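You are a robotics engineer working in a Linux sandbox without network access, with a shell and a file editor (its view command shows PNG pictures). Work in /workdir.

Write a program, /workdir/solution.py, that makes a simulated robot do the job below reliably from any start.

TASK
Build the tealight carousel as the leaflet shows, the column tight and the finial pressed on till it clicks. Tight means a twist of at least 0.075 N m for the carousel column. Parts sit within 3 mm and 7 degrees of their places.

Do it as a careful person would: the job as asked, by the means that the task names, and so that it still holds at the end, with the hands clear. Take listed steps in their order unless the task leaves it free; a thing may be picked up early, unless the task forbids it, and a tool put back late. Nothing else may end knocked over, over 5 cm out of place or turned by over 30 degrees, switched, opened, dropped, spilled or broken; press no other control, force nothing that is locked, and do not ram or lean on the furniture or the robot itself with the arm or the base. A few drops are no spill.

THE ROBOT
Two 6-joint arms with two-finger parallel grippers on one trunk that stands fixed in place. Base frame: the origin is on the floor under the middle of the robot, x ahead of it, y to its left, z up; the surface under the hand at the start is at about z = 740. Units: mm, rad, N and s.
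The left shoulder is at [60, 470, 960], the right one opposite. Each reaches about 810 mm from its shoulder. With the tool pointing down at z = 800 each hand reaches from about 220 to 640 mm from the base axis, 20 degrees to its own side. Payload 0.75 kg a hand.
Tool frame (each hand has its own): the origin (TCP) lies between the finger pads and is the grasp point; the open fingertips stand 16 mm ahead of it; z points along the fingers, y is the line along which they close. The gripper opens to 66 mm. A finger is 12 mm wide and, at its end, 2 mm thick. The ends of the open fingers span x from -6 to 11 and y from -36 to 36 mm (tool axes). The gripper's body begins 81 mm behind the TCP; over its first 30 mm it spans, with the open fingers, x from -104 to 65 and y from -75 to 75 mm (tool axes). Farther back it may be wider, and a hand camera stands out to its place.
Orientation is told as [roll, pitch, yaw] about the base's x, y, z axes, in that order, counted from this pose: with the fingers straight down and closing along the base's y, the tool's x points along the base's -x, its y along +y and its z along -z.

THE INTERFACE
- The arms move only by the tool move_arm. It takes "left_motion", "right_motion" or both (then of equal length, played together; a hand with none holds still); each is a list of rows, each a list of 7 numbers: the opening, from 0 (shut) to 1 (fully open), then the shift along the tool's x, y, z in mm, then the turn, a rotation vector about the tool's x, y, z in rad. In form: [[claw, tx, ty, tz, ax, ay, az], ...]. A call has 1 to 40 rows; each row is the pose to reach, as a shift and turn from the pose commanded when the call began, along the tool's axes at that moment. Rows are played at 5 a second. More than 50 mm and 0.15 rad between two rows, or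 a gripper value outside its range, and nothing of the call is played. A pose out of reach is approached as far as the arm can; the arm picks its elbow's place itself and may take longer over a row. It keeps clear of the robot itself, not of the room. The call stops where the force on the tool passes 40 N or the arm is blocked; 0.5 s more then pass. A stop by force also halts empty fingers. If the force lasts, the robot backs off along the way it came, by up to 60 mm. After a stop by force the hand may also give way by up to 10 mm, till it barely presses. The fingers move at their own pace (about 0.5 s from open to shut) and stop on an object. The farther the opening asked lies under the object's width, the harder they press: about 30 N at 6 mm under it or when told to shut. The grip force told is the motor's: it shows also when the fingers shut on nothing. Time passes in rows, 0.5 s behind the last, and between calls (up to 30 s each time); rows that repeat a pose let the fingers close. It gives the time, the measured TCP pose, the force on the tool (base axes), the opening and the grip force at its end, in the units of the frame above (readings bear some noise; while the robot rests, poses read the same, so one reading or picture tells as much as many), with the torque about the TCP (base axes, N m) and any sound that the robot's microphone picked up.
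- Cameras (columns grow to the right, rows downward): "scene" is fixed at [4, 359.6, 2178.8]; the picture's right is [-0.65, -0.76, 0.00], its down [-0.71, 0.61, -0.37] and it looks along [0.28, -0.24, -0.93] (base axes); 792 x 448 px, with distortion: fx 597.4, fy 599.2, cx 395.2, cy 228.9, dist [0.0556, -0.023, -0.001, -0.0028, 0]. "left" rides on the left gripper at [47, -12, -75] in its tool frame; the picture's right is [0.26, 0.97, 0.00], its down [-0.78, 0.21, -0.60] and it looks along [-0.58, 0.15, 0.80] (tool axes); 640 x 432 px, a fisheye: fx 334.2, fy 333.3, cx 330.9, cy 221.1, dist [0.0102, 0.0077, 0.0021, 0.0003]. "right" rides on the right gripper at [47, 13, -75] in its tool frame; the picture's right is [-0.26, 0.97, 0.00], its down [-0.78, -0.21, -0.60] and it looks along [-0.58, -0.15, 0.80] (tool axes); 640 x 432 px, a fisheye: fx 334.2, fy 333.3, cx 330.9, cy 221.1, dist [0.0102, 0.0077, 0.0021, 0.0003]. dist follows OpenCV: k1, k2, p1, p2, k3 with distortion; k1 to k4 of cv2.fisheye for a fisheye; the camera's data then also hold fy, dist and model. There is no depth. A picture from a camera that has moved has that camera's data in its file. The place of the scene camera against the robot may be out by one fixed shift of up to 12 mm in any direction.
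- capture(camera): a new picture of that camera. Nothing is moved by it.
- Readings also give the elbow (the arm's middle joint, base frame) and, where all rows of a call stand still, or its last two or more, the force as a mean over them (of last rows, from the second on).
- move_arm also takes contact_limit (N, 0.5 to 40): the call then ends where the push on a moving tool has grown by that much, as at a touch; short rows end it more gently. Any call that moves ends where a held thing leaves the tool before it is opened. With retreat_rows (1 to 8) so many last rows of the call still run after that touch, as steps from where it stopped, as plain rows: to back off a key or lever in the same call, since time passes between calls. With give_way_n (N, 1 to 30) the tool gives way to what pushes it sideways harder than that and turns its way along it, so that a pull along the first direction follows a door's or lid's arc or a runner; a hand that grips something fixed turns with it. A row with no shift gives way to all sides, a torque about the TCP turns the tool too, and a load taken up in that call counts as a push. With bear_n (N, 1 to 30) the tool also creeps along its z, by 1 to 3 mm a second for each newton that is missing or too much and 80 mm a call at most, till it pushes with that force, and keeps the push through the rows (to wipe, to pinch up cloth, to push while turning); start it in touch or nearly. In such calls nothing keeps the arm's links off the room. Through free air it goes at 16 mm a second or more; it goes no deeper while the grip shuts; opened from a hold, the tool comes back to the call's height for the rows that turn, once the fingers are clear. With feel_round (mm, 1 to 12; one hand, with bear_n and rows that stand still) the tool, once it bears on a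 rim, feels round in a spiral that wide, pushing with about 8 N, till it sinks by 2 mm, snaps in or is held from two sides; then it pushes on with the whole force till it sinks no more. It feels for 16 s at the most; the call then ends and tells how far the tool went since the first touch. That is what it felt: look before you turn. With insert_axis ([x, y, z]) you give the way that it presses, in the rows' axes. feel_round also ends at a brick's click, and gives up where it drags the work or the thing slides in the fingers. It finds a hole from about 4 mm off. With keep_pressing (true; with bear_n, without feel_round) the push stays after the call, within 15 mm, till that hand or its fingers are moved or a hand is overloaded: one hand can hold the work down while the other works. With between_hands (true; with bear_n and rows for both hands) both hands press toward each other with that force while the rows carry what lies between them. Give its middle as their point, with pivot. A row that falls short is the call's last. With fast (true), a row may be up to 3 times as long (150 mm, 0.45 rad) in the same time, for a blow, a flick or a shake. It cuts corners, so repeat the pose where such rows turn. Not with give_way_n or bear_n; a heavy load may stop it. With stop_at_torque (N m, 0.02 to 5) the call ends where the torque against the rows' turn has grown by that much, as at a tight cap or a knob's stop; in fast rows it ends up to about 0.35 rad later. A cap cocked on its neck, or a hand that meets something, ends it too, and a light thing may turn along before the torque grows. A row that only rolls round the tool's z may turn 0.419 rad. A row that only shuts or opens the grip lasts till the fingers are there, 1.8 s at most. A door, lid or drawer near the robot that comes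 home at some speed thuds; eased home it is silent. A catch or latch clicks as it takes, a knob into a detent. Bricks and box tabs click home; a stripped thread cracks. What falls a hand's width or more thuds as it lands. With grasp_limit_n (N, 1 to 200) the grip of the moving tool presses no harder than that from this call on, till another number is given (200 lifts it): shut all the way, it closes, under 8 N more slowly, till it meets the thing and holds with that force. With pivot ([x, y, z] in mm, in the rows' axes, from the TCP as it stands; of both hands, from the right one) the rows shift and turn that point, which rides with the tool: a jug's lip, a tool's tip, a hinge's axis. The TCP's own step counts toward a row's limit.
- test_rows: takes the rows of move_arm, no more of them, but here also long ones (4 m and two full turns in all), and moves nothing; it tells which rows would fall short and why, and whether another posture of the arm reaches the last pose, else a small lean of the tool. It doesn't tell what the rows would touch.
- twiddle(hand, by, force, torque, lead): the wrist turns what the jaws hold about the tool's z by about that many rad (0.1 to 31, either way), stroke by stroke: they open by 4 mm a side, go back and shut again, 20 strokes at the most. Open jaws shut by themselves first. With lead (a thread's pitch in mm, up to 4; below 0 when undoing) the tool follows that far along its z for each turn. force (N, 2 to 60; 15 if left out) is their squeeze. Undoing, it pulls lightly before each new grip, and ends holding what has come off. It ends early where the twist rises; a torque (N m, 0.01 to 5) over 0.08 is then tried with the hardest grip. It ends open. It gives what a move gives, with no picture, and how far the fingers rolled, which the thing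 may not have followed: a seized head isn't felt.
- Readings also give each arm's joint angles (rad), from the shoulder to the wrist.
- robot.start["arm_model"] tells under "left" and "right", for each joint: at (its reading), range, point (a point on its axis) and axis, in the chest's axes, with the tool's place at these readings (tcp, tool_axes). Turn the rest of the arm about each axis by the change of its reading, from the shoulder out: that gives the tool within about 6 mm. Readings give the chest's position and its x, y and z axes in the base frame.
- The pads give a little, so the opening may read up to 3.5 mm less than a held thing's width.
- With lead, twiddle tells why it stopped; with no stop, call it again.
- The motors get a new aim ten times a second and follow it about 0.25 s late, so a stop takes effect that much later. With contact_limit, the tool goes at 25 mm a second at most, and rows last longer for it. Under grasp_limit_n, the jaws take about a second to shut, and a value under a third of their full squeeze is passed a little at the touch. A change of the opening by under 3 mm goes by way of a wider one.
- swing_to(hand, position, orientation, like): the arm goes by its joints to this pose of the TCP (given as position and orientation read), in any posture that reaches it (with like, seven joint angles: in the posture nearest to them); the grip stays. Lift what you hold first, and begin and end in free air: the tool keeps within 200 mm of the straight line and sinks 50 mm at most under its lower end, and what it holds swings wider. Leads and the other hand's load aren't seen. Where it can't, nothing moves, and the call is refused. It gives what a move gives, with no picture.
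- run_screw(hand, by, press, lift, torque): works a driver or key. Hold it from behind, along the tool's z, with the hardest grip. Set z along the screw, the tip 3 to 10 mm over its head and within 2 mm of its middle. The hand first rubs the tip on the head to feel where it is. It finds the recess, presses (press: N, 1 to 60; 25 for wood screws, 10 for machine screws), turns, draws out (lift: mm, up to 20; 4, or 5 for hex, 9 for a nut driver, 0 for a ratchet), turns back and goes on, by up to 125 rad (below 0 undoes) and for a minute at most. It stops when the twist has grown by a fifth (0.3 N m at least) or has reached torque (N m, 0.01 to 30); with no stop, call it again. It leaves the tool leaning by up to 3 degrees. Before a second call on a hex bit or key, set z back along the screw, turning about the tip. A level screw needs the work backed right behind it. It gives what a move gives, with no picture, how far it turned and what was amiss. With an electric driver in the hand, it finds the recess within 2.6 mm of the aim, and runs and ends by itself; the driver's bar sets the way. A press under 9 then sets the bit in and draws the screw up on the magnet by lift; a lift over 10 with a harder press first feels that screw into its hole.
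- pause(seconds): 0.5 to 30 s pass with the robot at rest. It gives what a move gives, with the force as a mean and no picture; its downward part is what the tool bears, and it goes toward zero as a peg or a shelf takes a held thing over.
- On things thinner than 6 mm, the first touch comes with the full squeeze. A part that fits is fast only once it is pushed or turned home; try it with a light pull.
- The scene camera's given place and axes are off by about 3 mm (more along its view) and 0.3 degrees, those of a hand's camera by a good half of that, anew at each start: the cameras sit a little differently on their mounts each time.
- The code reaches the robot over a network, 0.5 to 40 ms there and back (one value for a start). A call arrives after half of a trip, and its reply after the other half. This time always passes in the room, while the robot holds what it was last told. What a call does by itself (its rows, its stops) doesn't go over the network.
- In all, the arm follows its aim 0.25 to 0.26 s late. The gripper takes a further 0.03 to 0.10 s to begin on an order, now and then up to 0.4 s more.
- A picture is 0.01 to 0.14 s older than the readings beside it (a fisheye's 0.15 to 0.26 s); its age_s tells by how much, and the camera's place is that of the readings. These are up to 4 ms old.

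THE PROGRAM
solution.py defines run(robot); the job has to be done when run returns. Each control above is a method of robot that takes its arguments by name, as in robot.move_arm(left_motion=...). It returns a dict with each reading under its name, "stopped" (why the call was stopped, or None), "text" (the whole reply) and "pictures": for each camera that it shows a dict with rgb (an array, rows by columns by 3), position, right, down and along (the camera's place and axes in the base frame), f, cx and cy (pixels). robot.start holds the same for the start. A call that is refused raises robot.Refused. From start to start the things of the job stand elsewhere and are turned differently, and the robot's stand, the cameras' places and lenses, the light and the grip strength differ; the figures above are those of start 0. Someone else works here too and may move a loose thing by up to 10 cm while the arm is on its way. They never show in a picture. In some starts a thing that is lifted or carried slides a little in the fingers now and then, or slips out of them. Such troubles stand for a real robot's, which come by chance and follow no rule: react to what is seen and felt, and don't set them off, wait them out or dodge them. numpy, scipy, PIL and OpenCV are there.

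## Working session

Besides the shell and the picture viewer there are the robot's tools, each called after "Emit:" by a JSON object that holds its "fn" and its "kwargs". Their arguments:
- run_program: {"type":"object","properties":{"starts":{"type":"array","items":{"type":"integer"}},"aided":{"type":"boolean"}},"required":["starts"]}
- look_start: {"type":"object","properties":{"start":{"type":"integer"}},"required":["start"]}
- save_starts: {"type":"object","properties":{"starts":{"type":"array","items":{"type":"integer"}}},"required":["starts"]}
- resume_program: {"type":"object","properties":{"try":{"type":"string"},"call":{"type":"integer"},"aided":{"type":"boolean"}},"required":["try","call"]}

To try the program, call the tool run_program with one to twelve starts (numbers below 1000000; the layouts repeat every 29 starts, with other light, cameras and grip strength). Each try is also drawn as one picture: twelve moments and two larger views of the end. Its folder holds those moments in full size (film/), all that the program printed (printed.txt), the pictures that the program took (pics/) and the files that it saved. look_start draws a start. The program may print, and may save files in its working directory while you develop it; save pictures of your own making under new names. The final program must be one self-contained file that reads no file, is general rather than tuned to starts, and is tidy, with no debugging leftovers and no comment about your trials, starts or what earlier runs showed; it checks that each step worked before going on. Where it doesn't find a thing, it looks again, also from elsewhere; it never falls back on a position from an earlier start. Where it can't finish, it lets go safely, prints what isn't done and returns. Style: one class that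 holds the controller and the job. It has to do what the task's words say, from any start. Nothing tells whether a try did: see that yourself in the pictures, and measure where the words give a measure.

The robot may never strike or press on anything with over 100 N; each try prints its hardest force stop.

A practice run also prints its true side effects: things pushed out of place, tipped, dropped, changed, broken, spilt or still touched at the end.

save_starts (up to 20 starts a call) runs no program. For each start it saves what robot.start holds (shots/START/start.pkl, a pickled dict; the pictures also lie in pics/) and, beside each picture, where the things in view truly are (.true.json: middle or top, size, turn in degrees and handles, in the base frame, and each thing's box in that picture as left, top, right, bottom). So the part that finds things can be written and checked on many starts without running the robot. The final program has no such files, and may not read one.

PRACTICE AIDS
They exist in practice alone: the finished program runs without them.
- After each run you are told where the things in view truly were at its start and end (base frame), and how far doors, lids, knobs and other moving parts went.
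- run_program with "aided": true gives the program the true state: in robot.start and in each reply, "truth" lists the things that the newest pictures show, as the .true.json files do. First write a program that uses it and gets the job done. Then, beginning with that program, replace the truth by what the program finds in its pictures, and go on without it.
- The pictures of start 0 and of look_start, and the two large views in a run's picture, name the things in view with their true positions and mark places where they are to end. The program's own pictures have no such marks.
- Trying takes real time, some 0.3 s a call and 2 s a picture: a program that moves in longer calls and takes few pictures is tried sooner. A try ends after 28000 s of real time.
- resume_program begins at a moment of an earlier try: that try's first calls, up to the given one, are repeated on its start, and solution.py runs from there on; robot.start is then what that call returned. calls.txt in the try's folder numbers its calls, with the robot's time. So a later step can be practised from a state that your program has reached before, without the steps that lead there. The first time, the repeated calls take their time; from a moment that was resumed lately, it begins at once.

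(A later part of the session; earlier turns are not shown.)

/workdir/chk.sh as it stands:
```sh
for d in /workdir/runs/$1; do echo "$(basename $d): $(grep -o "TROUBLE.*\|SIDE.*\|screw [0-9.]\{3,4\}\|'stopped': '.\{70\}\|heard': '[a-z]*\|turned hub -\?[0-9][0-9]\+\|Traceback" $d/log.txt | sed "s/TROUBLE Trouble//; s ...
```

Emit:
{"fn": "run_program", "kwargs": {"starts": [1025,1026,1027,1028,1029,1030,1031,1032,1033,1034,1035,1036]}}

```text
start 1025: the program ran to its end; ended at 1168 s after 760 calls; force stops 0; side effects: none; picture: runs/042_start1025/film.png
truly, at the start (base frame, mm): beeswax tealight middle [301.0, 229.0, 756.0], turned 164.0 degrees; beeswax tealight middle [426.0, 83.0, 756.0], turned -145.0 degrees; beeswax tealight middle [274.0, -229.0, 755.0], turned -81.0 degrees; beeswax tealight middle [306.0, -391.0, 756.0], turned -65.0 degrees; carousel base middle [484.0, -50.0, 764.0], turned -90.0 degrees; green deck middle [554.0, 195.0, 761.0], turned -90.0 degrees; wooden tulip middle [474.0, -480.0, 759.0], turned -144.0 degrees; wooden tulip middle [393.0, -413.0, 767.0], turned -44.0 degrees; wooden tulip middle [533.0, -327.0, 767.0], turned 145.0 degrees; vane hub middle [480.0, -415.0, 758.0], turned -143.0 degrees; card vane middle [456.0, 238.0, 762.0], turned -41.0 degrees; card vane middle [354.0, 363.0, 751.0], turned 126.0 degrees; card vane middle [405.0, 145.0, 769.0], turned 0.0 degrees; card vane middle [325.0, 38.0, 762.0], turned -56.0 degrees; card vane middle [454.0, -226.0, 762.0], turned 33.0 degrees; card vane middle [614.0, -451.0, 749.0], turned 177.0 degrees
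truly, at the end (base frame, mm): beeswax tealight middle [319.0, 24.0, 778.0], turned 173.0 degrees; beeswax tealight middle [408.0, 15.0, 778.0], turned -118.0 degrees; beeswax tealight middle [308.0, -65.0, 778.0], turned -158.0 degrees; beeswax tealight middle [399.0, -74.0, 778.0], turned -110.0 degrees; carousel base middle [359.0, -25.0, 764.0], turned -96.0 degrees; green deck middle [359.0, -25.0, 827.0], turned -133.0 degrees; wooden tulip middle [385.0, -31.0, 837.0], turned -163.0 degrees; wooden tulip middle [352.0, 1.0, 837.0], turned -115.0 degrees; wooden tulip middle [341.0, -45.0, 837.0], turned 157.0 degrees; vane hub middle [358.0, -25.0, 870.0], turned -159.0 degrees; card vane middle [414.0, -4.0, 881.0], turned 21.0 degrees; card vane middle [405.0, -63.0, 881.0], turned -39.0 degrees; card vane middle [368.0, 34.0, 881.0], turned 81.0 degrees; card vane middle [312.0, 13.0, 881.0], turned 141.0 degrees; card vane middle [349.0, -84.0, 881.0], turned -99.0 degrees; card vane middle [302.0, -46.0, 881.0], turned -159.0 degrees
The carousel is built.
end 760 1168s cpu 130 {'base': 1, 'tealight': 4, 'column': 1, 'deck': 1, 'tulip': 3, 'hub': 1, 'vane': 6, 'finial': 1}

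start 1026: the program ran to its end; ended at 1396 s after 902 calls; force stops 0; side effects: none; picture: runs/042_start1026/film.png
truly, at the start (base frame, mm): beeswax tealight middle [577.0, 203.0, 756.0], turned 136.0 degrees; beeswax tealight middle [330.0, 39.0, 756.0], turned 26.0 degrees; beeswax tealight middle [403.0, 57.0, 756.0], turned 25.0 degrees; beeswax tealight middle [426.0, -62.0, 756.0], turned -114.0 degrees; carousel base middle [570.0, -71.0, 764.0], turned -176.0 degrees; green deck middle [685.0, 236.0, 760.0], turned -174.0 degrees; wooden tulip middle [587.0, -410.0, 767.0], turned -114.0 degrees; wooden tulip middle [515.0, -468.0, 759.0], turned -108.0 degrees; wooden tulip middle [689.0, -338.0, 759.0], turned -55.0 degrees; vane hub middle [518.0, 91.0, 758.0], turned 74.0 degrees; card vane middle [436.0, 281.0, 761.0], turned 165.0 degrees; card vane middle [478.0, 186.0, 755.0], turned -11.0 degrees; card vane middle [550.0, 347.0, 751.0], turned -167.0 degrees; card vane middle [571.0, -301.0, 755.0], turned -125.0 degrees; card vane middle [340.0, -178.0, 753.0], turned 143.0 degrees; card vane middle [656.0, -441.0, 752.0], turned -101.0 degrees
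truly, at the end (base frame, mm): beeswax tealight middle [454.0, 34.0, 778.0], turned 117.0 degrees; beeswax tealight middle [453.0, -56.0, 778.0], turned 1.0 degrees; beeswax tealight middle [364.0, 35.0, 778.0], turned -59.0 degrees; beeswax tealight middle [362.0, -56.0, 778.0], turned -81.0 degrees; carousel base middle [408.0, -10.0, 764.0], turned 180.0 degrees; green deck middle [408.0, -10.0, 827.0], turned 180.0 degrees; wooden tulip middle [381.0, -10.0, 837.0], turned -157.0 degrees; wooden tulip middle [422.0, 13.0, 837.0], turned -22.0 degrees; vane hub middle [408.0, -10.0, 870.0], turned 92.0 degrees; card vane middle [406.0, 50.0, 881.0], turned 92.0 degrees; card vane middle [460.0, -39.0, 881.0], turned -28.0 degrees; card vane middle [355.0, 18.0, 881.0], turned 152.0 degrees; card vane middle [356.0, -41.0, 881.0], turned -148.0 degrees; card vane middle [459.0, 21.0, 881.0], turned 32.0 degrees; card vane middle [409.0, -70.0, 881.0], turned -88.0 degrees; carousel column middle [408.0, -10.0, 830.0], turned -65.0 degrees
The carousel is built.
end 902 1396s cpu 143 {'base': 1, 'tealight': 4, 'column': 1, 'deck': 1, 'tulip': 3, 'hub': 1, 'vane': 6, 'finial': 1}

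start 1027: the program ran to its end; ended at 1157 s after 784 calls; force stops 0; side effects: none; picture: runs/042_start1027/film.png
truly, at the start (base frame, mm): beeswax tealight middle [270.0, 267.0, 754.0], turned -66.0 degrees; beeswax tealight middle [324.0, 35.0, 756.0], turned 160.0 degrees; beeswax tealight middle [282.0, -73.0, 756.0], turned 78.0 degrees; beeswax tealight middle [309.0, -300.0, 756.0], turned -133.0 degrees; carousel base middle [498.0, -31.0, 764.0], turned -91.0 degrees; green deck middle [652.0, 312.0, 758.0], turned 144.0 degrees; wooden tulip middle [311.0, -234.0, 767.0], turned -171.0 degrees; wooden tulip middle [379.0, -374.0, 767.0], turned -80.0 degrees; wooden tulip middle [559.0, -146.0, 767.0], turned -97.0 degrees; vane hub middle [490.0, -455.0, 750.0], turned 18.0 degrees; card vane middle [280.0, 133.0, 758.0], turned 103.0 degrees; card vane middle [409.0, 419.0, 747.0], turned 15.0 degrees; card vane middle [441.0, 172.0, 755.0], turned -17.0 degrees; card vane middle [405.0, -195.0, 769.0], turned 0.0 degrees; card vane middle [501.0, -248.0, 762.0], turned 115.0 degrees; card vane middle [405.0, -315.0, 769.0], turned 0.0 degrees
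truly, at the end (base frame, mm): beeswax tealight middle [431.0, 40.0, 778.0], turned 52.0 degrees; beeswax tealight middle [342.0, 47.0, 778.0], turned 105.0 degrees; beeswax tealight middle [333.0, -42.0, 778.0], turned 105.0 degrees; beeswax tealight middle [423.0, -50.0, 778.0], turned 24.0 degrees; carousel base middle [382.0, -1.0, 764.0], turned -95.0 degrees; green deck middle [383.0, -1.0, 827.0], turned 23.0 degrees; wooden tulip middle [379.0, -28.0, 837.0], turned 130.0 degrees; wooden tulip middle [361.0, 16.0, 837.0], turned 160.0 degrees; wooden tulip middle [408.0, 10.0, 837.0], turned -120.0 degrees; vane hub middle [382.0, -1.0, 870.0], turned 162.0 degrees; card vane middle [370.0, 58.0, 881.0], turned 102.0 degrees; card vane middle [427.0, 39.0, 881.0], turned 42.0 degrees; card vane middle [325.0, 18.0, 881.0], turned 162.0 degrees; card vane middle [394.0, -60.0, 881.0], turned -78.0 degrees; card vane middle [439.0, -20.0, 881.0], turned -18.0 degrees; card vane middle [337.0, -41.0, 881.0], turned -138.0 degrees
The carousel is built.
end 784 1157s cpu 116 {'base': 1, 'tealight': 4, 'column': 1, 'deck': 1, 'tulip': 3, 'hub': 1, 'vane': 6, 'finial': 1}

start 1028: the program ran to its end; ended at 1162 s after 766 calls; force stops 0; side effects: none; picture: runs/042_start1028/film.png
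truly, at the start (base frame, mm): beeswax tealight middle [571.0, 305.0, 756.0], turned 143.0 degrees; beeswax tealight middle [462.0, 125.0, 756.0], turned 170.0 degrees; beeswax tealight middle [426.0, -134.0, 756.0], turned -160.0 degrees; beeswax tealight middle [323.0, 2.0, 756.0], turned 133.0 degrees; carousel base middle [484.0, 0.0, 764.0], turned -90.0 degrees; green deck middle [451.0, 447.0, 753.0], turned 175.0 degrees; wooden tulip middle [344.0, -212.0, 767.0], turned -28.0 degrees; wooden tulip middle [326.0, -329.0, 767.0], turned -108.0 degrees; wooden tulip middle [445.0, -188.0, 767.0], turned -161.0 degrees; vane hub middle [508.0, -163.0, 758.0], turned 167.0 degrees; card vane middle [298.0, 358.0, 753.0], turned 125.0 degrees; card vane middle [452.0, 217.0, 755.0], turned 48.0 degrees; card vane middle [283.0, 226.0, 753.0], turned 111.0 degrees; card vane middle [512.0, -276.0, 762.0], turned -98.0 degrees; card vane middle [509.0, -399.0, 751.0], turned -32.0 degrees; card vane middle [637.0, -333.0, 751.0], turned -151.0 degrees
truly, at the end (base frame, mm): beeswax tealight middle [413.0, -40.0, 778.0], turned 116.0 degrees; beeswax tealight middle [332.0, 59.0, 778.0], turned 139.0 degrees; beeswax tealight middle [324.0, -31.0, 778.0], turned -136.0 degrees; beeswax tealight middle [422.0, 50.0, 778.0], turned 71.0 degrees; carousel base middle [372.0, 10.0, 764.0], turned -96.0 degrees; green deck middle [372.0, 10.0, 827.0], turned 13.0 degrees; wooden tulip middle [353.0, 30.0, 837.0], turned 107.0 degrees; wooden tulip middle [364.0, -16.0, 837.0], turned -177.0 degrees; vane hub middle [373.0, 10.0, 870.0], turned -145.0 degrees; card vane middle [427.0, -15.0, 881.0], turned -25.0 degrees; card vane middle [318.0, 36.0, 881.0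], turned 155.0 degrees; card vane middle [368.0, 70.0, 881.0], turned 95.0 degrees; card vane middle [422.0, 45.0, 881.0], turned 35.0 degrees; card vane middle [378.0, -49.0, 881.0], turned -85.0 degrees; card vane middle [324.0, -24.0, 881.0], turned -145.0 degrees; carousel column middle [372.0, 10.0, 830.0], turned -107.0 degrees
The carousel is built.
end 766 1162s cpu 137 {'base': 1, 'tealight': 4, 'column': 1, 'deck': 1, 'tulip': 3, 'hub': 1, 'vane': 6, 'finial': 1}

start 1029: the program ran to its end; ended at 1273 s after 817 calls; force stops 0; side effects: none; picture: runs/042_start1029/film.png
truly, at the start (base frame, mm): beeswax tealight middle [616.0, -112.0, 756.0], turned -180.0 degrees; beeswax tealight middle [308.0, 254.0, 756.0], turned -157.0 degrees; beeswax tealight middle [324.0, -135.0, 756.0], turned -70.0 degrees; beeswax tealight middle [307.0, -52.0, 756.0], turned -15.0 degrees; carousel base middle [484.0, -100.0, 764.0], turned -90.0 degrees; green deck middle [453.0, 55.0, 761.0], turned 4.0 degrees; wooden tulip middle [657.0, -386.0, 759.0], turned 149.0 degrees; wooden tulip middle [643.0, -470.0, 759.0], turned 5.0 degrees; wooden tulip middle [287.0, -372.0, 767.0], turned 113.0 degrees; vane hub middle [523.0, -255.0, 758.0], turned -2.0 degrees; card vane middle [404.0, 215.0, 769.0], turned 0.0 degrees; card vane middle [286.0, 72.0, 752.0], turned 55.0 degrees; card vane middle [429.0, 299.0, 751.0], turned -137.0 degrees; card vane middle [436.0, -267.0, 762.0], turned -16.0 degrees; card vane middle [323.0, -479.0, 761.0], turned 145.0 degrees; card vane middle [490.0, -523.0, 751.0], turned 70.0 degrees
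truly, at the end (base frame, mm): beeswax tealight middle [431.0, 14.0, 778.0], turned 168.0 degrees; beeswax tealight middle [341.0, 20.0, 778.0], turned 105.0 degrees; beeswax tealight middle [425.0, -76.0, 778.0], turned 170.0 degrees; beeswax tealight middle [335.0, -70.0, 778.0], turned -51.0 degrees; carousel base middle [383.0, -28.0, 764.0], turned -94.0 degrees; green deck middle [384.0, -28.0, 827.0], turned 50.0 degrees; wooden tulip middle [401.0, -7.0, 837.0], turned -176.0 degrees; wooden tulip middle [357.0, -23.0, 837.0], turned -6.0 degrees; wooden tulip middle [393.0, -53.0, 837.0], turned -63.0 degrees; vane hub middle [383.0, -28.0, 870.0], turned 44.0 degrees; card vane middle [369.0, 30.0, 881.0], turned 104.0 degrees; card vane middle [426.0, 14.0, 881.0], turned 44.0 degrees; card vane middle [325.0, -11.0, 881.0], turned 164.0 degrees; card vane middle [340.0, -69.0, 881.0], turned -136.0 degrees; card vane middle [440.0, -44.0, 881.0], turned -16.0 degrees; card vane middle [397.0, -86.0, 881.0], turned -76.0 degrees
The carousel is built.
end 817 1273s cpu 141 {'base': 1, 'tealight': 4, 'column': 1, 'deck': 1, 'tulip': 3, 'hub': 1, 'vane': 6, 'finial': 1}

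start 1030: the program ran to its end; ended at 1379 s after 855 calls; force stops 0; side effects: none; picture: runs/042_start1030/film.png
truly, at the start (base frame, mm): beeswax tealight middle [538.0, 152.0, 756.0], turned 111.0 degrees; beeswax tealight middle [552.0, -122.0, 756.0], turned -87.0 degrees; beeswax tealight middle [437.0, 132.0, 756.0], turned 136.0 degrees; beeswax tealight middle [547.0, -252.0, 756.0], turned 2.0 degrees; carousel base middle [534.0, 0.0, 764.0], turned -90.0 degrees; green deck middle [352.0, 301.0, 761.0], turned -99.0 degrees; wooden tulip middle [557.0, -335.0, 767.0], turned -32.0 degrees; wooden tulip middle [454.0, -353.0, 767.0], turned -156.0 degrees; wooden tulip middle [470.0, -204.0, 767.0], turned 156.0 degrees; vane hub middle [633.0, -156.0, 758.0], turned -116.0 degrees; card vane middle [716.0, 337.0, 751.0], turned -8.0 degrees; card vane middle [544.0, 414.0, 754.0], turned -12.0 degrees; card vane middle [479.0, 237.0, 755.0], turned -13.0 degrees; card vane middle [708.0, -295.0, 751.0], turned -24.0 degrees; card vane middle [393.0, -229.0, 764.0], turned -76.0 degrees; card vane middle [351.0, -84.0, 753.0], turned 124.0 degrees
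truly, at the end (base frame, mm): beeswax tealight middle [453.0, 52.0, 778.0], turned 110.0 degrees; beeswax tealight middle [447.0, -37.0, 778.0], turned -67.0 degrees; beeswax tealight middle [363.0, 58.0, 778.0], turned 164.0 degrees; beeswax tealight middle [357.0, -30.0, 778.0], turned -73.0 degrees; carousel base middle [405.0, 11.0, 764.0], turned -94.0 degrees; green deck middle [405.0, 11.0, 827.0], turned -23.0 degrees; wooden tulip middle [383.0, -6.0, 837.0], turned -159.0 degrees; vane hub middle [405.0, 11.0, 870.0], turned -117.0 degrees; card vane middle [464.0, 14.0, 881.0], turned 3.0 degrees; card vane middle [432.0, 65.0, 881.0], turned 63.0 degrees; card vane middle [345.0, 8.0, 881.0], turned -177.0 degrees; card vane middle [437.0, -39.0, 881.0], turned -57.0 degrees; card vane middle [377.0, -42.0, 881.0], turned -117.0 degrees; card vane middle [372.0, 61.0, 881.0], turned 123.0 degrees; carousel column middle [405.0, 11.0, 830.0], turned -89.0 degrees; gold finial middle [405.0, 11.0, 896.0], turned 129.0 degrees
The carousel is built.
end 855 1379s cpu 155 {'base': 1, 'tealight': 4, 'column': 1, 'deck': 1, 'tulip': 3, 'hub': 1, 'vane': 6, 'finial': 1}

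start 1031: the program ran to its end; ended at 1291 s after 828 calls; force stops 0; side effects: none; picture: runs/042_start1031/film.png
truly, at the start (base frame, mm): beeswax tealight middle [308.0, 300.0, 756.0], turned -169.0 degrees; beeswax tealight middle [348.0, 66.0, 756.0], turned 56.0 degrees; beeswax tealight middle [324.0, -35.0, 756.0], turned -70.0 degrees; beeswax tealight middle [514.0, -249.0, 756.0], turned -98.0 degrees; carousel base middle [484.0, 0.0, 764.0], turned -90.0 degrees; green deck middle [613.0, 356.0, 761.0], turned 139.0 degrees; wooden tulip middle [593.0, -386.0, 767.0], turned -40.0 degrees; wooden tulip middle [477.0, -306.0, 767.0], turned -95.0 degrees; wooden tulip middle [500.0, -357.0, 767.0], turned 93.0 degrees; vane hub middle [624.0, -320.0, 758.0], turned -169.0 degrees; card vane middle [430.0, 227.0, 762.0], turned 80.0 degrees; card vane middle [271.0, 182.0, 754.0], turned 68.0 degrees; card vane middle [334.0, 405.0, 751.0], turned 116.0 degrees; card vane middle [440.0, -157.0, 762.0], turned -44.0 degrees; card vane middle [385.0, -364.0, 753.0], turned -120.0 degrees; card vane middle [286.0, -277.0, 752.0], turned -80.0 degrees
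truly, at the end (base frame, mm): beeswax tealight middle [413.0, 39.0, 778.0], turned 53.0 degrees; beeswax tealight middle [324.0, 50.0, 778.0], turned 20.0 degrees; beeswax tealight middle [312.0, -39.0, 778.0], turned -73.0 degrees; beeswax tealight middle [401.0, -51.0, 778.0], turned -169.0 degrees; carousel base middle [363.0, -1.0, 764.0], turned -97.0 degrees; green deck middle [363.0, -1.0, 827.0], turned 145.0 degrees; wooden tulip middle [387.0, 11.0, 837.0], turned -25.0 degrees; wooden tulip middle [340.0, 14.0, 837.0], turned -61.0 degrees; wooden tulip middle [360.0, -28.0, 837.0], turned -136.0 degrees; vane hub middle [363.0, -1.0, 870.0], turned -65.0 degrees; card vane middle [303.0, 4.0, 881.0], turned 175.0 degrees; card vane middle [338.0, 53.0, 881.0], turned 115.0 degrees; card vane middle [423.0, -7.0, 881.0], turned -5.0 degrees; card vane middle [388.0, -56.0, 881.0], turned -65.0 degrees; card vane middle [328.0, -50.0, 881.0], turned -125.0 degrees; card vane middle [397.0, 48.0, 881.0], turned 55.0 degrees
The carousel is built.
end 828 1291s cpu 151 {'base': 1, 'tealight': 4, 'column': 1, 'deck': 1, 'tulip': 3, 'hub': 1, 'vane': 6, 'finial': 1}

start 1032: the program ran to its end; ended at 1280 s after 835 calls; force stops 0; side effects: none; picture: runs/042_start1032/film.png
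truly, at the start (base frame, mm): beeswax tealight middle [551.0, 284.0, 756.0], turned -106.0 degrees; beeswax tealight middle [367.0, 215.0, 756.0], turned 166.0 degrees; beeswax tealight middle [553.0, 173.0, 756.0], turned 168.0 degrees; beeswax tealight middle [537.0, -206.0, 756.0], turned 77.0 degrees; carousel base middle [534.0, 0.0, 764.0], turned -90.0 degrees; green deck middle [643.0, 410.0, 758.0], turned 109.0 degrees; wooden tulip middle [401.0, -370.0, 767.0], turned 36.0 degrees; wooden tulip middle [555.0, -156.0, 767.0], turned 134.0 degrees; wooden tulip middle [551.0, -340.0, 767.0], turned -65.0 degrees; vane hub middle [632.0, -163.0, 758.0], turned -52.0 degrees; card vane middle [519.0, 433.0, 747.0], turned 40.0 degrees; card vane middle [348.0, 300.0, 752.0], turned 15.0 degrees; card vane middle [464.0, 153.0, 760.0], turned 82.0 degrees; card vane middle [374.0, -203.0, 761.0], turned -125.0 degrees; card vane middle [392.0, -305.0, 763.0], turned -34.0 degrees; card vane middle [548.0, -427.0, 749.0], turned 133.0 degrees
truly, at the end (base frame, mm): beeswax tealight middle [454.0, 49.0, 778.0], turned -131.0 degrees; beeswax tealight middle [363.0, 48.0, 778.0], turned 56.0 degrees; beeswax tealight middle [454.0, -40.0, 778.0], turned 168.0 degrees; beeswax tealight middle [364.0, -40.0, 778.0], turned -3.0 degrees; carousel base middle [409.0, 4.0, 764.0], turned -89.0 degrees; green deck middle [409.0, 4.0, 827.0], turned -9.0 degrees; wooden tulip middle [436.0, 0.0, 837.0], turned 106.0 degrees; wooden tulip middle [392.0, -17.0, 837.0], turned -7.0 degrees; vane hub middle [409.0, 4.0, 870.0], turned -29.0 degrees; card vane middle [408.0, 64.0, 881.0], turned 91.0 degrees; card vane middle [461.0, -25.0, 881.0], turned -29.0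 degrees; card vane middle [357.0, 34.0, 881.0], turned 151.0 degrees; card vane middle [357.0, -26.0, 881.0], turned -149.0 degrees; card vane middle [409.0, -55.0, 881.0], turned -89.0 degrees; card vane middle [461.0, 34.0, 881.0], turned 30.0 degrees; carousel column middle [409.0, 4.0, 830.0], turned -144.0 degrees
The carousel is built.
end 835 1280s cpu 147 {'base': 1, 'tealight': 4, 'column': 1, 'deck': 1, 'tulip': 3, 'hub': 1, 'vane': 6, 'finial': 1}

start 1033: the program ran to its end; ended at 1170 s after 766 calls; force stops 0; side effects: none; picture: runs/042_start1033/film.png
truly, at the start (base frame, mm): beeswax tealight middle [484.0, 128.0, 756.0], turned 2.0 degrees; beeswax tealight middle [290.0, 184.0, 756.0], turned -173.0 degrees; beeswax tealight middle [341.0, -159.0, 756.0], turned 101.0 degrees; beeswax tealight middle [286.0, -144.0, 756.0], turned 86.0 degrees; carousel base middle [485.0, -22.0, 764.0], turned -90.0 degrees; green deck middle [626.0, 373.0, 760.0], turned -3.0 degrees; wooden tulip middle [628.0, -306.0, 767.0], turned -163.0 degrees; wooden tulip middle [390.0, -162.0, 767.0], turned -142.0 degrees; wooden tulip middle [526.0, -279.0, 767.0], turned -104.0 degrees; vane hub middle [597.0, -200.0, 758.0], turned 171.0 degrees; card vane middle [449.0, 319.0, 762.0], turned 20.0 degrees; card vane middle [309.0, 342.0, 753.0], turned 94.0 degrees; card vane middle [407.0, 173.0, 769.0], turned 0.0 degrees; card vane middle [474.0, -183.0, 762.0], turned 179.0 degrees; card vane middle [294.0, -292.0, 755.0], turned -109.0 degrees; card vane middle [630.0, -384.0, 758.0], turned -34.0 degrees
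truly, at the end (base frame, mm): beeswax tealight middle [416.0, 45.0, 778.0], turned 7.0 degrees; beeswax tealight middle [328.0, 59.0, 778.0], turned -176.0 degrees; beeswax tealight middle [314.0, -30.0, 778.0], turned 90.0 degrees; beeswax tealight middle [403.0, -44.0, 778.0], turned -13.0 degrees; carousel base middle [365.0, 7.0, 764.0], turned -99.0 degrees; green deck middle [365.0, 7.0, 827.0], turned -50.0 degrees; wooden tulip middle [374.0, 32.0, 837.0], turned -102.0 degrees; wooden tulip middle [338.0, 2.0, 837.0], turned -112.0 degrees; wooden tulip middle [382.0, -14.0, 837.0], turned -24.0 degrees; vane hub middle [365.0, 7.0, 870.0], turned -144.0 degrees; card vane middle [358.0, 67.0, 881.0], turned 96.0 degrees; card vane middle [413.0, 42.0, 881.0], turned 36.0 degrees; card vane middle [310.0, 31.0, 881.0], turned 156.0 degrees; card vane middle [371.0, -52.0, 881.0], turned -84.0 degrees; card vane middle [316.0, -28.0, 881.0], turned -144.0 degrees; card vane middle [420.0, -17.0, 881.0], turned -24.0 degrees
The carousel is built.
end 766 1170s cpu 149 {'base': 1, 'tealight': 4, 'column': 1, 'deck': 1, 'tulip': 3, 'hub': 1, 'vane': 6, 'finial': 1}

start 1034: the program ran to its end; ended at 1135 s after 788 calls; force stops 0; side effects: none; picture: runs/042_start1034/film.png
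truly, at the start (base frame, mm): beeswax tealight middle [298.0, 27.0, 756.0], turned 91.0 degrees; beeswax tealight middle [290.0, 200.0, 756.0], turned 17.0 degrees; beeswax tealight middle [324.0, -35.0, 756.0], turned -70.0 degrees; beeswax tealight middle [410.0, 167.0, 756.0], turned -63.0 degrees; carousel base middle [507.0, 7.0, 764.0], turned -94.0 degrees; green deck middle [549.0, 270.0, 761.0], turned -91.0 degrees; wooden tulip middle [301.0, -323.0, 767.0], turned -71.0 degrees; wooden tulip middle [613.0, -303.0, 767.0], turned 120.0 degrees; wooden tulip middle [357.0, -152.0, 767.0], turned -8.0 degrees; vane hub middle [575.0, -192.0, 758.0], turned 54.0 degrees; card vane middle [405.0, 315.0, 769.0], turned 0.0 degrees; card vane middle [519.0, 415.0, 747.0], turned 167.0 degrees; card vane middle [401.0, 407.0, 751.0], turned 134.0 degrees; card vane middle [405.0, -195.0, 769.0], turned 0.0 degrees; card vane middle [574.0, -416.0, 751.0], turned 36.0 degrees; card vane middle [278.0, -152.0, 751.0], turned 57.0 degrees
truly, at the end (base frame, mm): beeswax tealight middle [412.0, -32.0, 778.0], turned 169.0 degrees; beeswax tealight middle [426.0, 58.0, 778.0], turned -105.0 degrees; beeswax tealight middle [323.0, -17.0, 778.0], turned -127.0 degrees; beeswax tealight middle [336.0, 71.0, 778.0], turned -77.0 degrees; carousel base middle [374.0, 20.0, 764.0], turned -99.0 degrees; green deck middle [373.0, 20.0, 827.0], turned 153.0 degrees; wooden tulip middle [349.0, 32.0, 837.0], turned 87.0 degrees; wooden tulip middle [375.0, -7.0, 837.0], turned -44.0 degrees; vane hub middle [374.0, 20.0, 870.0], turned 55.0 degrees; card vane middle [408.0, 69.0, 881.0], turned 55.0 degrees; card vane middle [349.0, 74.0, 881.0], turned 115.0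 degrees; card vane middle [314.0, 25.0, 881.0], turned 175.0 degrees; card vane middle [434.0, 15.0, 881.0], turned -5.0 degrees; card vane middle [399.0, -34.0, 881.0], turned -65.0 degrees; card vane middle [340.0, -29.0, 881.0], turned -125.0 degrees; carousel column middle [374.0, 20.0, 830.0], turned -134.0 degrees
The carousel is built.
end 788 1135s cpu 102 {'base': 1, 'tealight': 4, 'column': 1, 'deck': 1, 'tulip': 3, 'hub': 1, 'vane': 6, 'finial': 1}

start 1035: the program ran to its end; ended at 1262 s after 884 calls; force stops 0; side effects: none; picture: runs/042_start1035/film.png
truly, at the start (base frame, mm): beeswax tealight middle [317.0, 77.0, 753.0], turned -98.0 degrees; beeswax tealight middle [334.0, -113.0, 756.0], turned -101.0 degrees; beeswax tealight middle [482.0, 80.0, 756.0], turned -116.0 degrees; beeswax tealight middle [383.0, 77.0, 756.0], turned -142.0 degrees; carousel base middle [521.0, -74.0, 764.0], turned 90.0 degrees; green deck middle [670.0, 256.0, 761.0], turned -102.0 degrees; wooden tulip middle [608.0, -224.0, 767.0], turned 40.0 degrees; wooden tulip middle [652.0, -348.0, 767.0], turned -86.0 degrees; wooden tulip middle [492.0, -219.0, 767.0], turned 42.0 degrees; vane hub middle [549.0, -217.0, 758.0], turned -14.0 degrees; card vane middle [498.0, 307.0, 752.0], turned -81.0 degrees; card vane middle [478.0, 187.0, 755.0], turned 69.0 degrees; card vane middle [389.0, 353.0, 751.0], turned 127.0 degrees; card vane middle [617.0, -452.0, 752.0], turned -164.0 degrees; card vane middle [505.0, -438.0, 752.0], turned -34.0 degrees; card vane middle [335.0, -348.0, 758.0], turned 98.0 degrees
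truly, at the end (base frame, mm): beeswax tealight middle [366.0, 29.0, 778.0], turned -134.0 degrees; beeswax tealight middle [361.0, -60.0, 778.0], turned -105.0 degrees; beeswax tealight middle [451.0, -67.0, 778.0], turned -68.0 degrees; beeswax tealight middle [456.0, 23.0, 778.0], turned -118.0 degrees; carousel base middle [408.0, -18.0, 764.0], turned 86.0 degrees; green deck middle [408.0, -19.0, 827.0], turned -158.0 degrees; wooden tulip middle [412.0, 8.0, 837.0], turned -23.0 degrees; wooden tulip middle [383.0, -29.0, 837.0], turned 67.0 degrees; vane hub middle [408.0, -18.0, 870.0], turned 4.0 degrees; card vane middle [375.0, 31.0, 881.0], turned 124.0 degrees; card vane middle [435.0, 35.0, 881.0], turned 64.0 degrees; card vane middle [442.0, -68.0, 881.0], turned -56.0 degrees; card vane middle [382.0, -72.0, 881.0], turned -116.0 degrees; card vane middle [349.0, -23.0, 881.0], turned -176.0 degrees; card vane middle [468.0, -14.0, 881.0], turned 4.0 degrees; carousel column middle [408.0, -18.0, 830.0], turned -144.0 degrees
The carousel is built.
end 884 1262s cpu 138 {'base': 1, 'tealight': 4, 'column': 1, 'deck': 1, 'tulip': 3, 'hub': 1, 'vane': 6, 'finial': 1}

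start 1036: the program ran to its end; ended at 2487 s after 1850 calls; force stops 0; side effects: none; picture: runs/042_start1036/film.png
truly, at the start (base frame, mm): beeswax tealight middle [270.0, 87.0, 754.0], turned 58.0 degrees; beeswax tealight middle [492.0, -212.0, 756.0], turned -42.0 degrees; beeswax tealight middle [370.0, 73.0, 756.0], turned 24.0 degrees; beeswax tealight middle [307.0, -317.0, 756.0], turned -57.0 degrees; carousel base middle [529.0, 16.0, 764.0], turned 89.0 degrees; green deck middle [435.0, 428.0, 757.0], turned 17.0 degrees; wooden tulip middle [650.0, -368.0, 759.0], turned 120.0 degrees; wooden tulip middle [604.0, -158.0, 767.0], turned -86.0 degrees; vane hub middle [748.0, -251.0, 750.0], turned 59.0 degrees; card vane middle [517.0, 291.0, 762.0], turned -10.0 degrees; card vane middle [405.0, 255.0, 769.0], turned 0.0 degrees; card vane middle [353.0, 173.0, 759.0], turned -18.0 degrees; card vane middle [405.0, -195.0, 769.0], turned 0.0 degrees; card vane middle [366.0, -437.0, 750.0], turned -157.0 degrees; card vane middle [493.0, -280.0, 762.0], turned 2.0 degrees; carousel column middle [569.0, 150.0, 808.0], turned -90.0 degrees
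truly, at the end (base frame, mm): beeswax tealight middle [423.0, 28.0, 778.0], turned 139.0 degrees; beeswax tealight middle [409.0, -61.0, 778.0], turned -25.0 degrees; beeswax tealight middle [335.0, 43.0, 778.0], turned -33.0 degrees; beeswax tealight middle [319.0, -45.0, 778.0], turned -43.0 degrees; carousel base middle [371.0, -9.0, 764.0], turned 80.0 degrees; green deck middle [371.0, -9.0, 827.0], turned -147.0 degrees; wooden tulip middle [349.0, -24.0, 837.0], turned 136.0 degrees; wooden tulip middle [395.0, -22.0, 837.0], turned -134.0 degrees; wooden tulip middle [370.0, 18.0, 837.0], turned -24.0 degrees; vane hub middle [372.0, -9.0, 870.0], turned 133.0 degrees; card vane middle [517.0, 291.0, 762.0], turned -10.0 degrees; card vane middle [455.0, 209.0, 755.0], turned 119.0 degrees; card vane middle [549.0, 175.0, 757.0], turned -31.0 degrees; card vane middle [560.0, -148.0, 755.0], turned 29.0 degrees; card vane middle [366.0, -437.0, 750.0], turned -157.0 degrees; carousel column middle [371.0, -9.0, 830.0], turned -122.0 degrees
Given up: no try worked. Not done: vane, vane, vane, vane, vane, vane, finial.
end 1850 2487s cpu 169 {'base': 1, 'tealight': 4, 'column': 1, 'deck': 1, 'tulip': 3, 'hub': 1}
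```

```bash
cd /workdir; sh chk.sh '042*' | cut -c1-900; grep -n "MARK" runs/042_start1036/log.txt | cut -c1-80
```

```text
042_start1025: screw 0.38;snap;
042_start1026: screw 0.41;('the deck has slipped');('the fingers do not get round the tulip');snap;
042_start1027: screw 0.23;snap;
042_start1028: screw 0.31;snap;
042_start1029: screw 0.33;snap;
042_start1030: screw 0.32;snap;
042_start1031: screw 0.29;snap;
042_start1032: screw 0.33;('the vane is no longer there');('the vane cannot be fitted as it is held');('the vane is no longer there');snap;
042_start1033: screw 0.26;snap;
042_start1034: screw 0.24;snap;
042_start1035: screw 0.31;snap;
042_start1036: screw 0.48;turned hub 11;('the vane has shifted in the fingers');SIDE LOOK hub;SIDE LOOK hub;('the vane does not go in');('the vane does not go in');SIDE LOOK hub;('the vane does not go in');SIDE LOOK hub;('the vane does not go in');SIDE LOOK hub;turned hub -13;('the vane does not go in');('the vane does not go in');SIDE LOOK hub;('the vane does not go in');SIDE LOOK hub;SIDE LOOK hub;turned hub 16;('the vane does not go in');SIDE LOOK hub;SIDE LOOK hub;('the vane does not go in');Traceback;
2:34/62s MARK m0 ['base'] try 0
17:72/148s MARK m1 ['tealight'] try 0
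32:101/184s MARK m2 ['tealight'] try 0
47:130/223s MARK m3 ['tealight'] try 0
62:159/262s MARK m4 ['tealight'] try 0
77:187/301s MARK m5 ['column'] try 0
92:216/339s MARK m6 ['tightening'] try 0
100:322/496s MARK m7 ['deck'] try 0
117:365/556s MARK m8 ['tulip'] try 0
135:397/602s MARK m9 ['tulip'] try 0
153:431/645s MARK m10 ['tulip'] try 0
171:462/685s MARK m11 ['hub'] try 0
188:495/727s MARK m12 ['vane'] try 0
219:591/848s MARK m13 ['vane'] try 1
273:708/1032s MARK m14 ['vane'] try 2
321:899/1244s MARK m15 ['vane'] try 3
373:1041/1415s MARK m16 ['vane'] try 4
420:1184/1590s MARK m17 ['vane'] try 5
472:1320/1772s MARK m18 ['vane'] try 6
512:1490/1963s MARK m19 ['vane'] try 7
556:1630/2142s MARK m20 ['vane'] try 8
600:1736/2306s MARK m21 ['vane'] try 9
```

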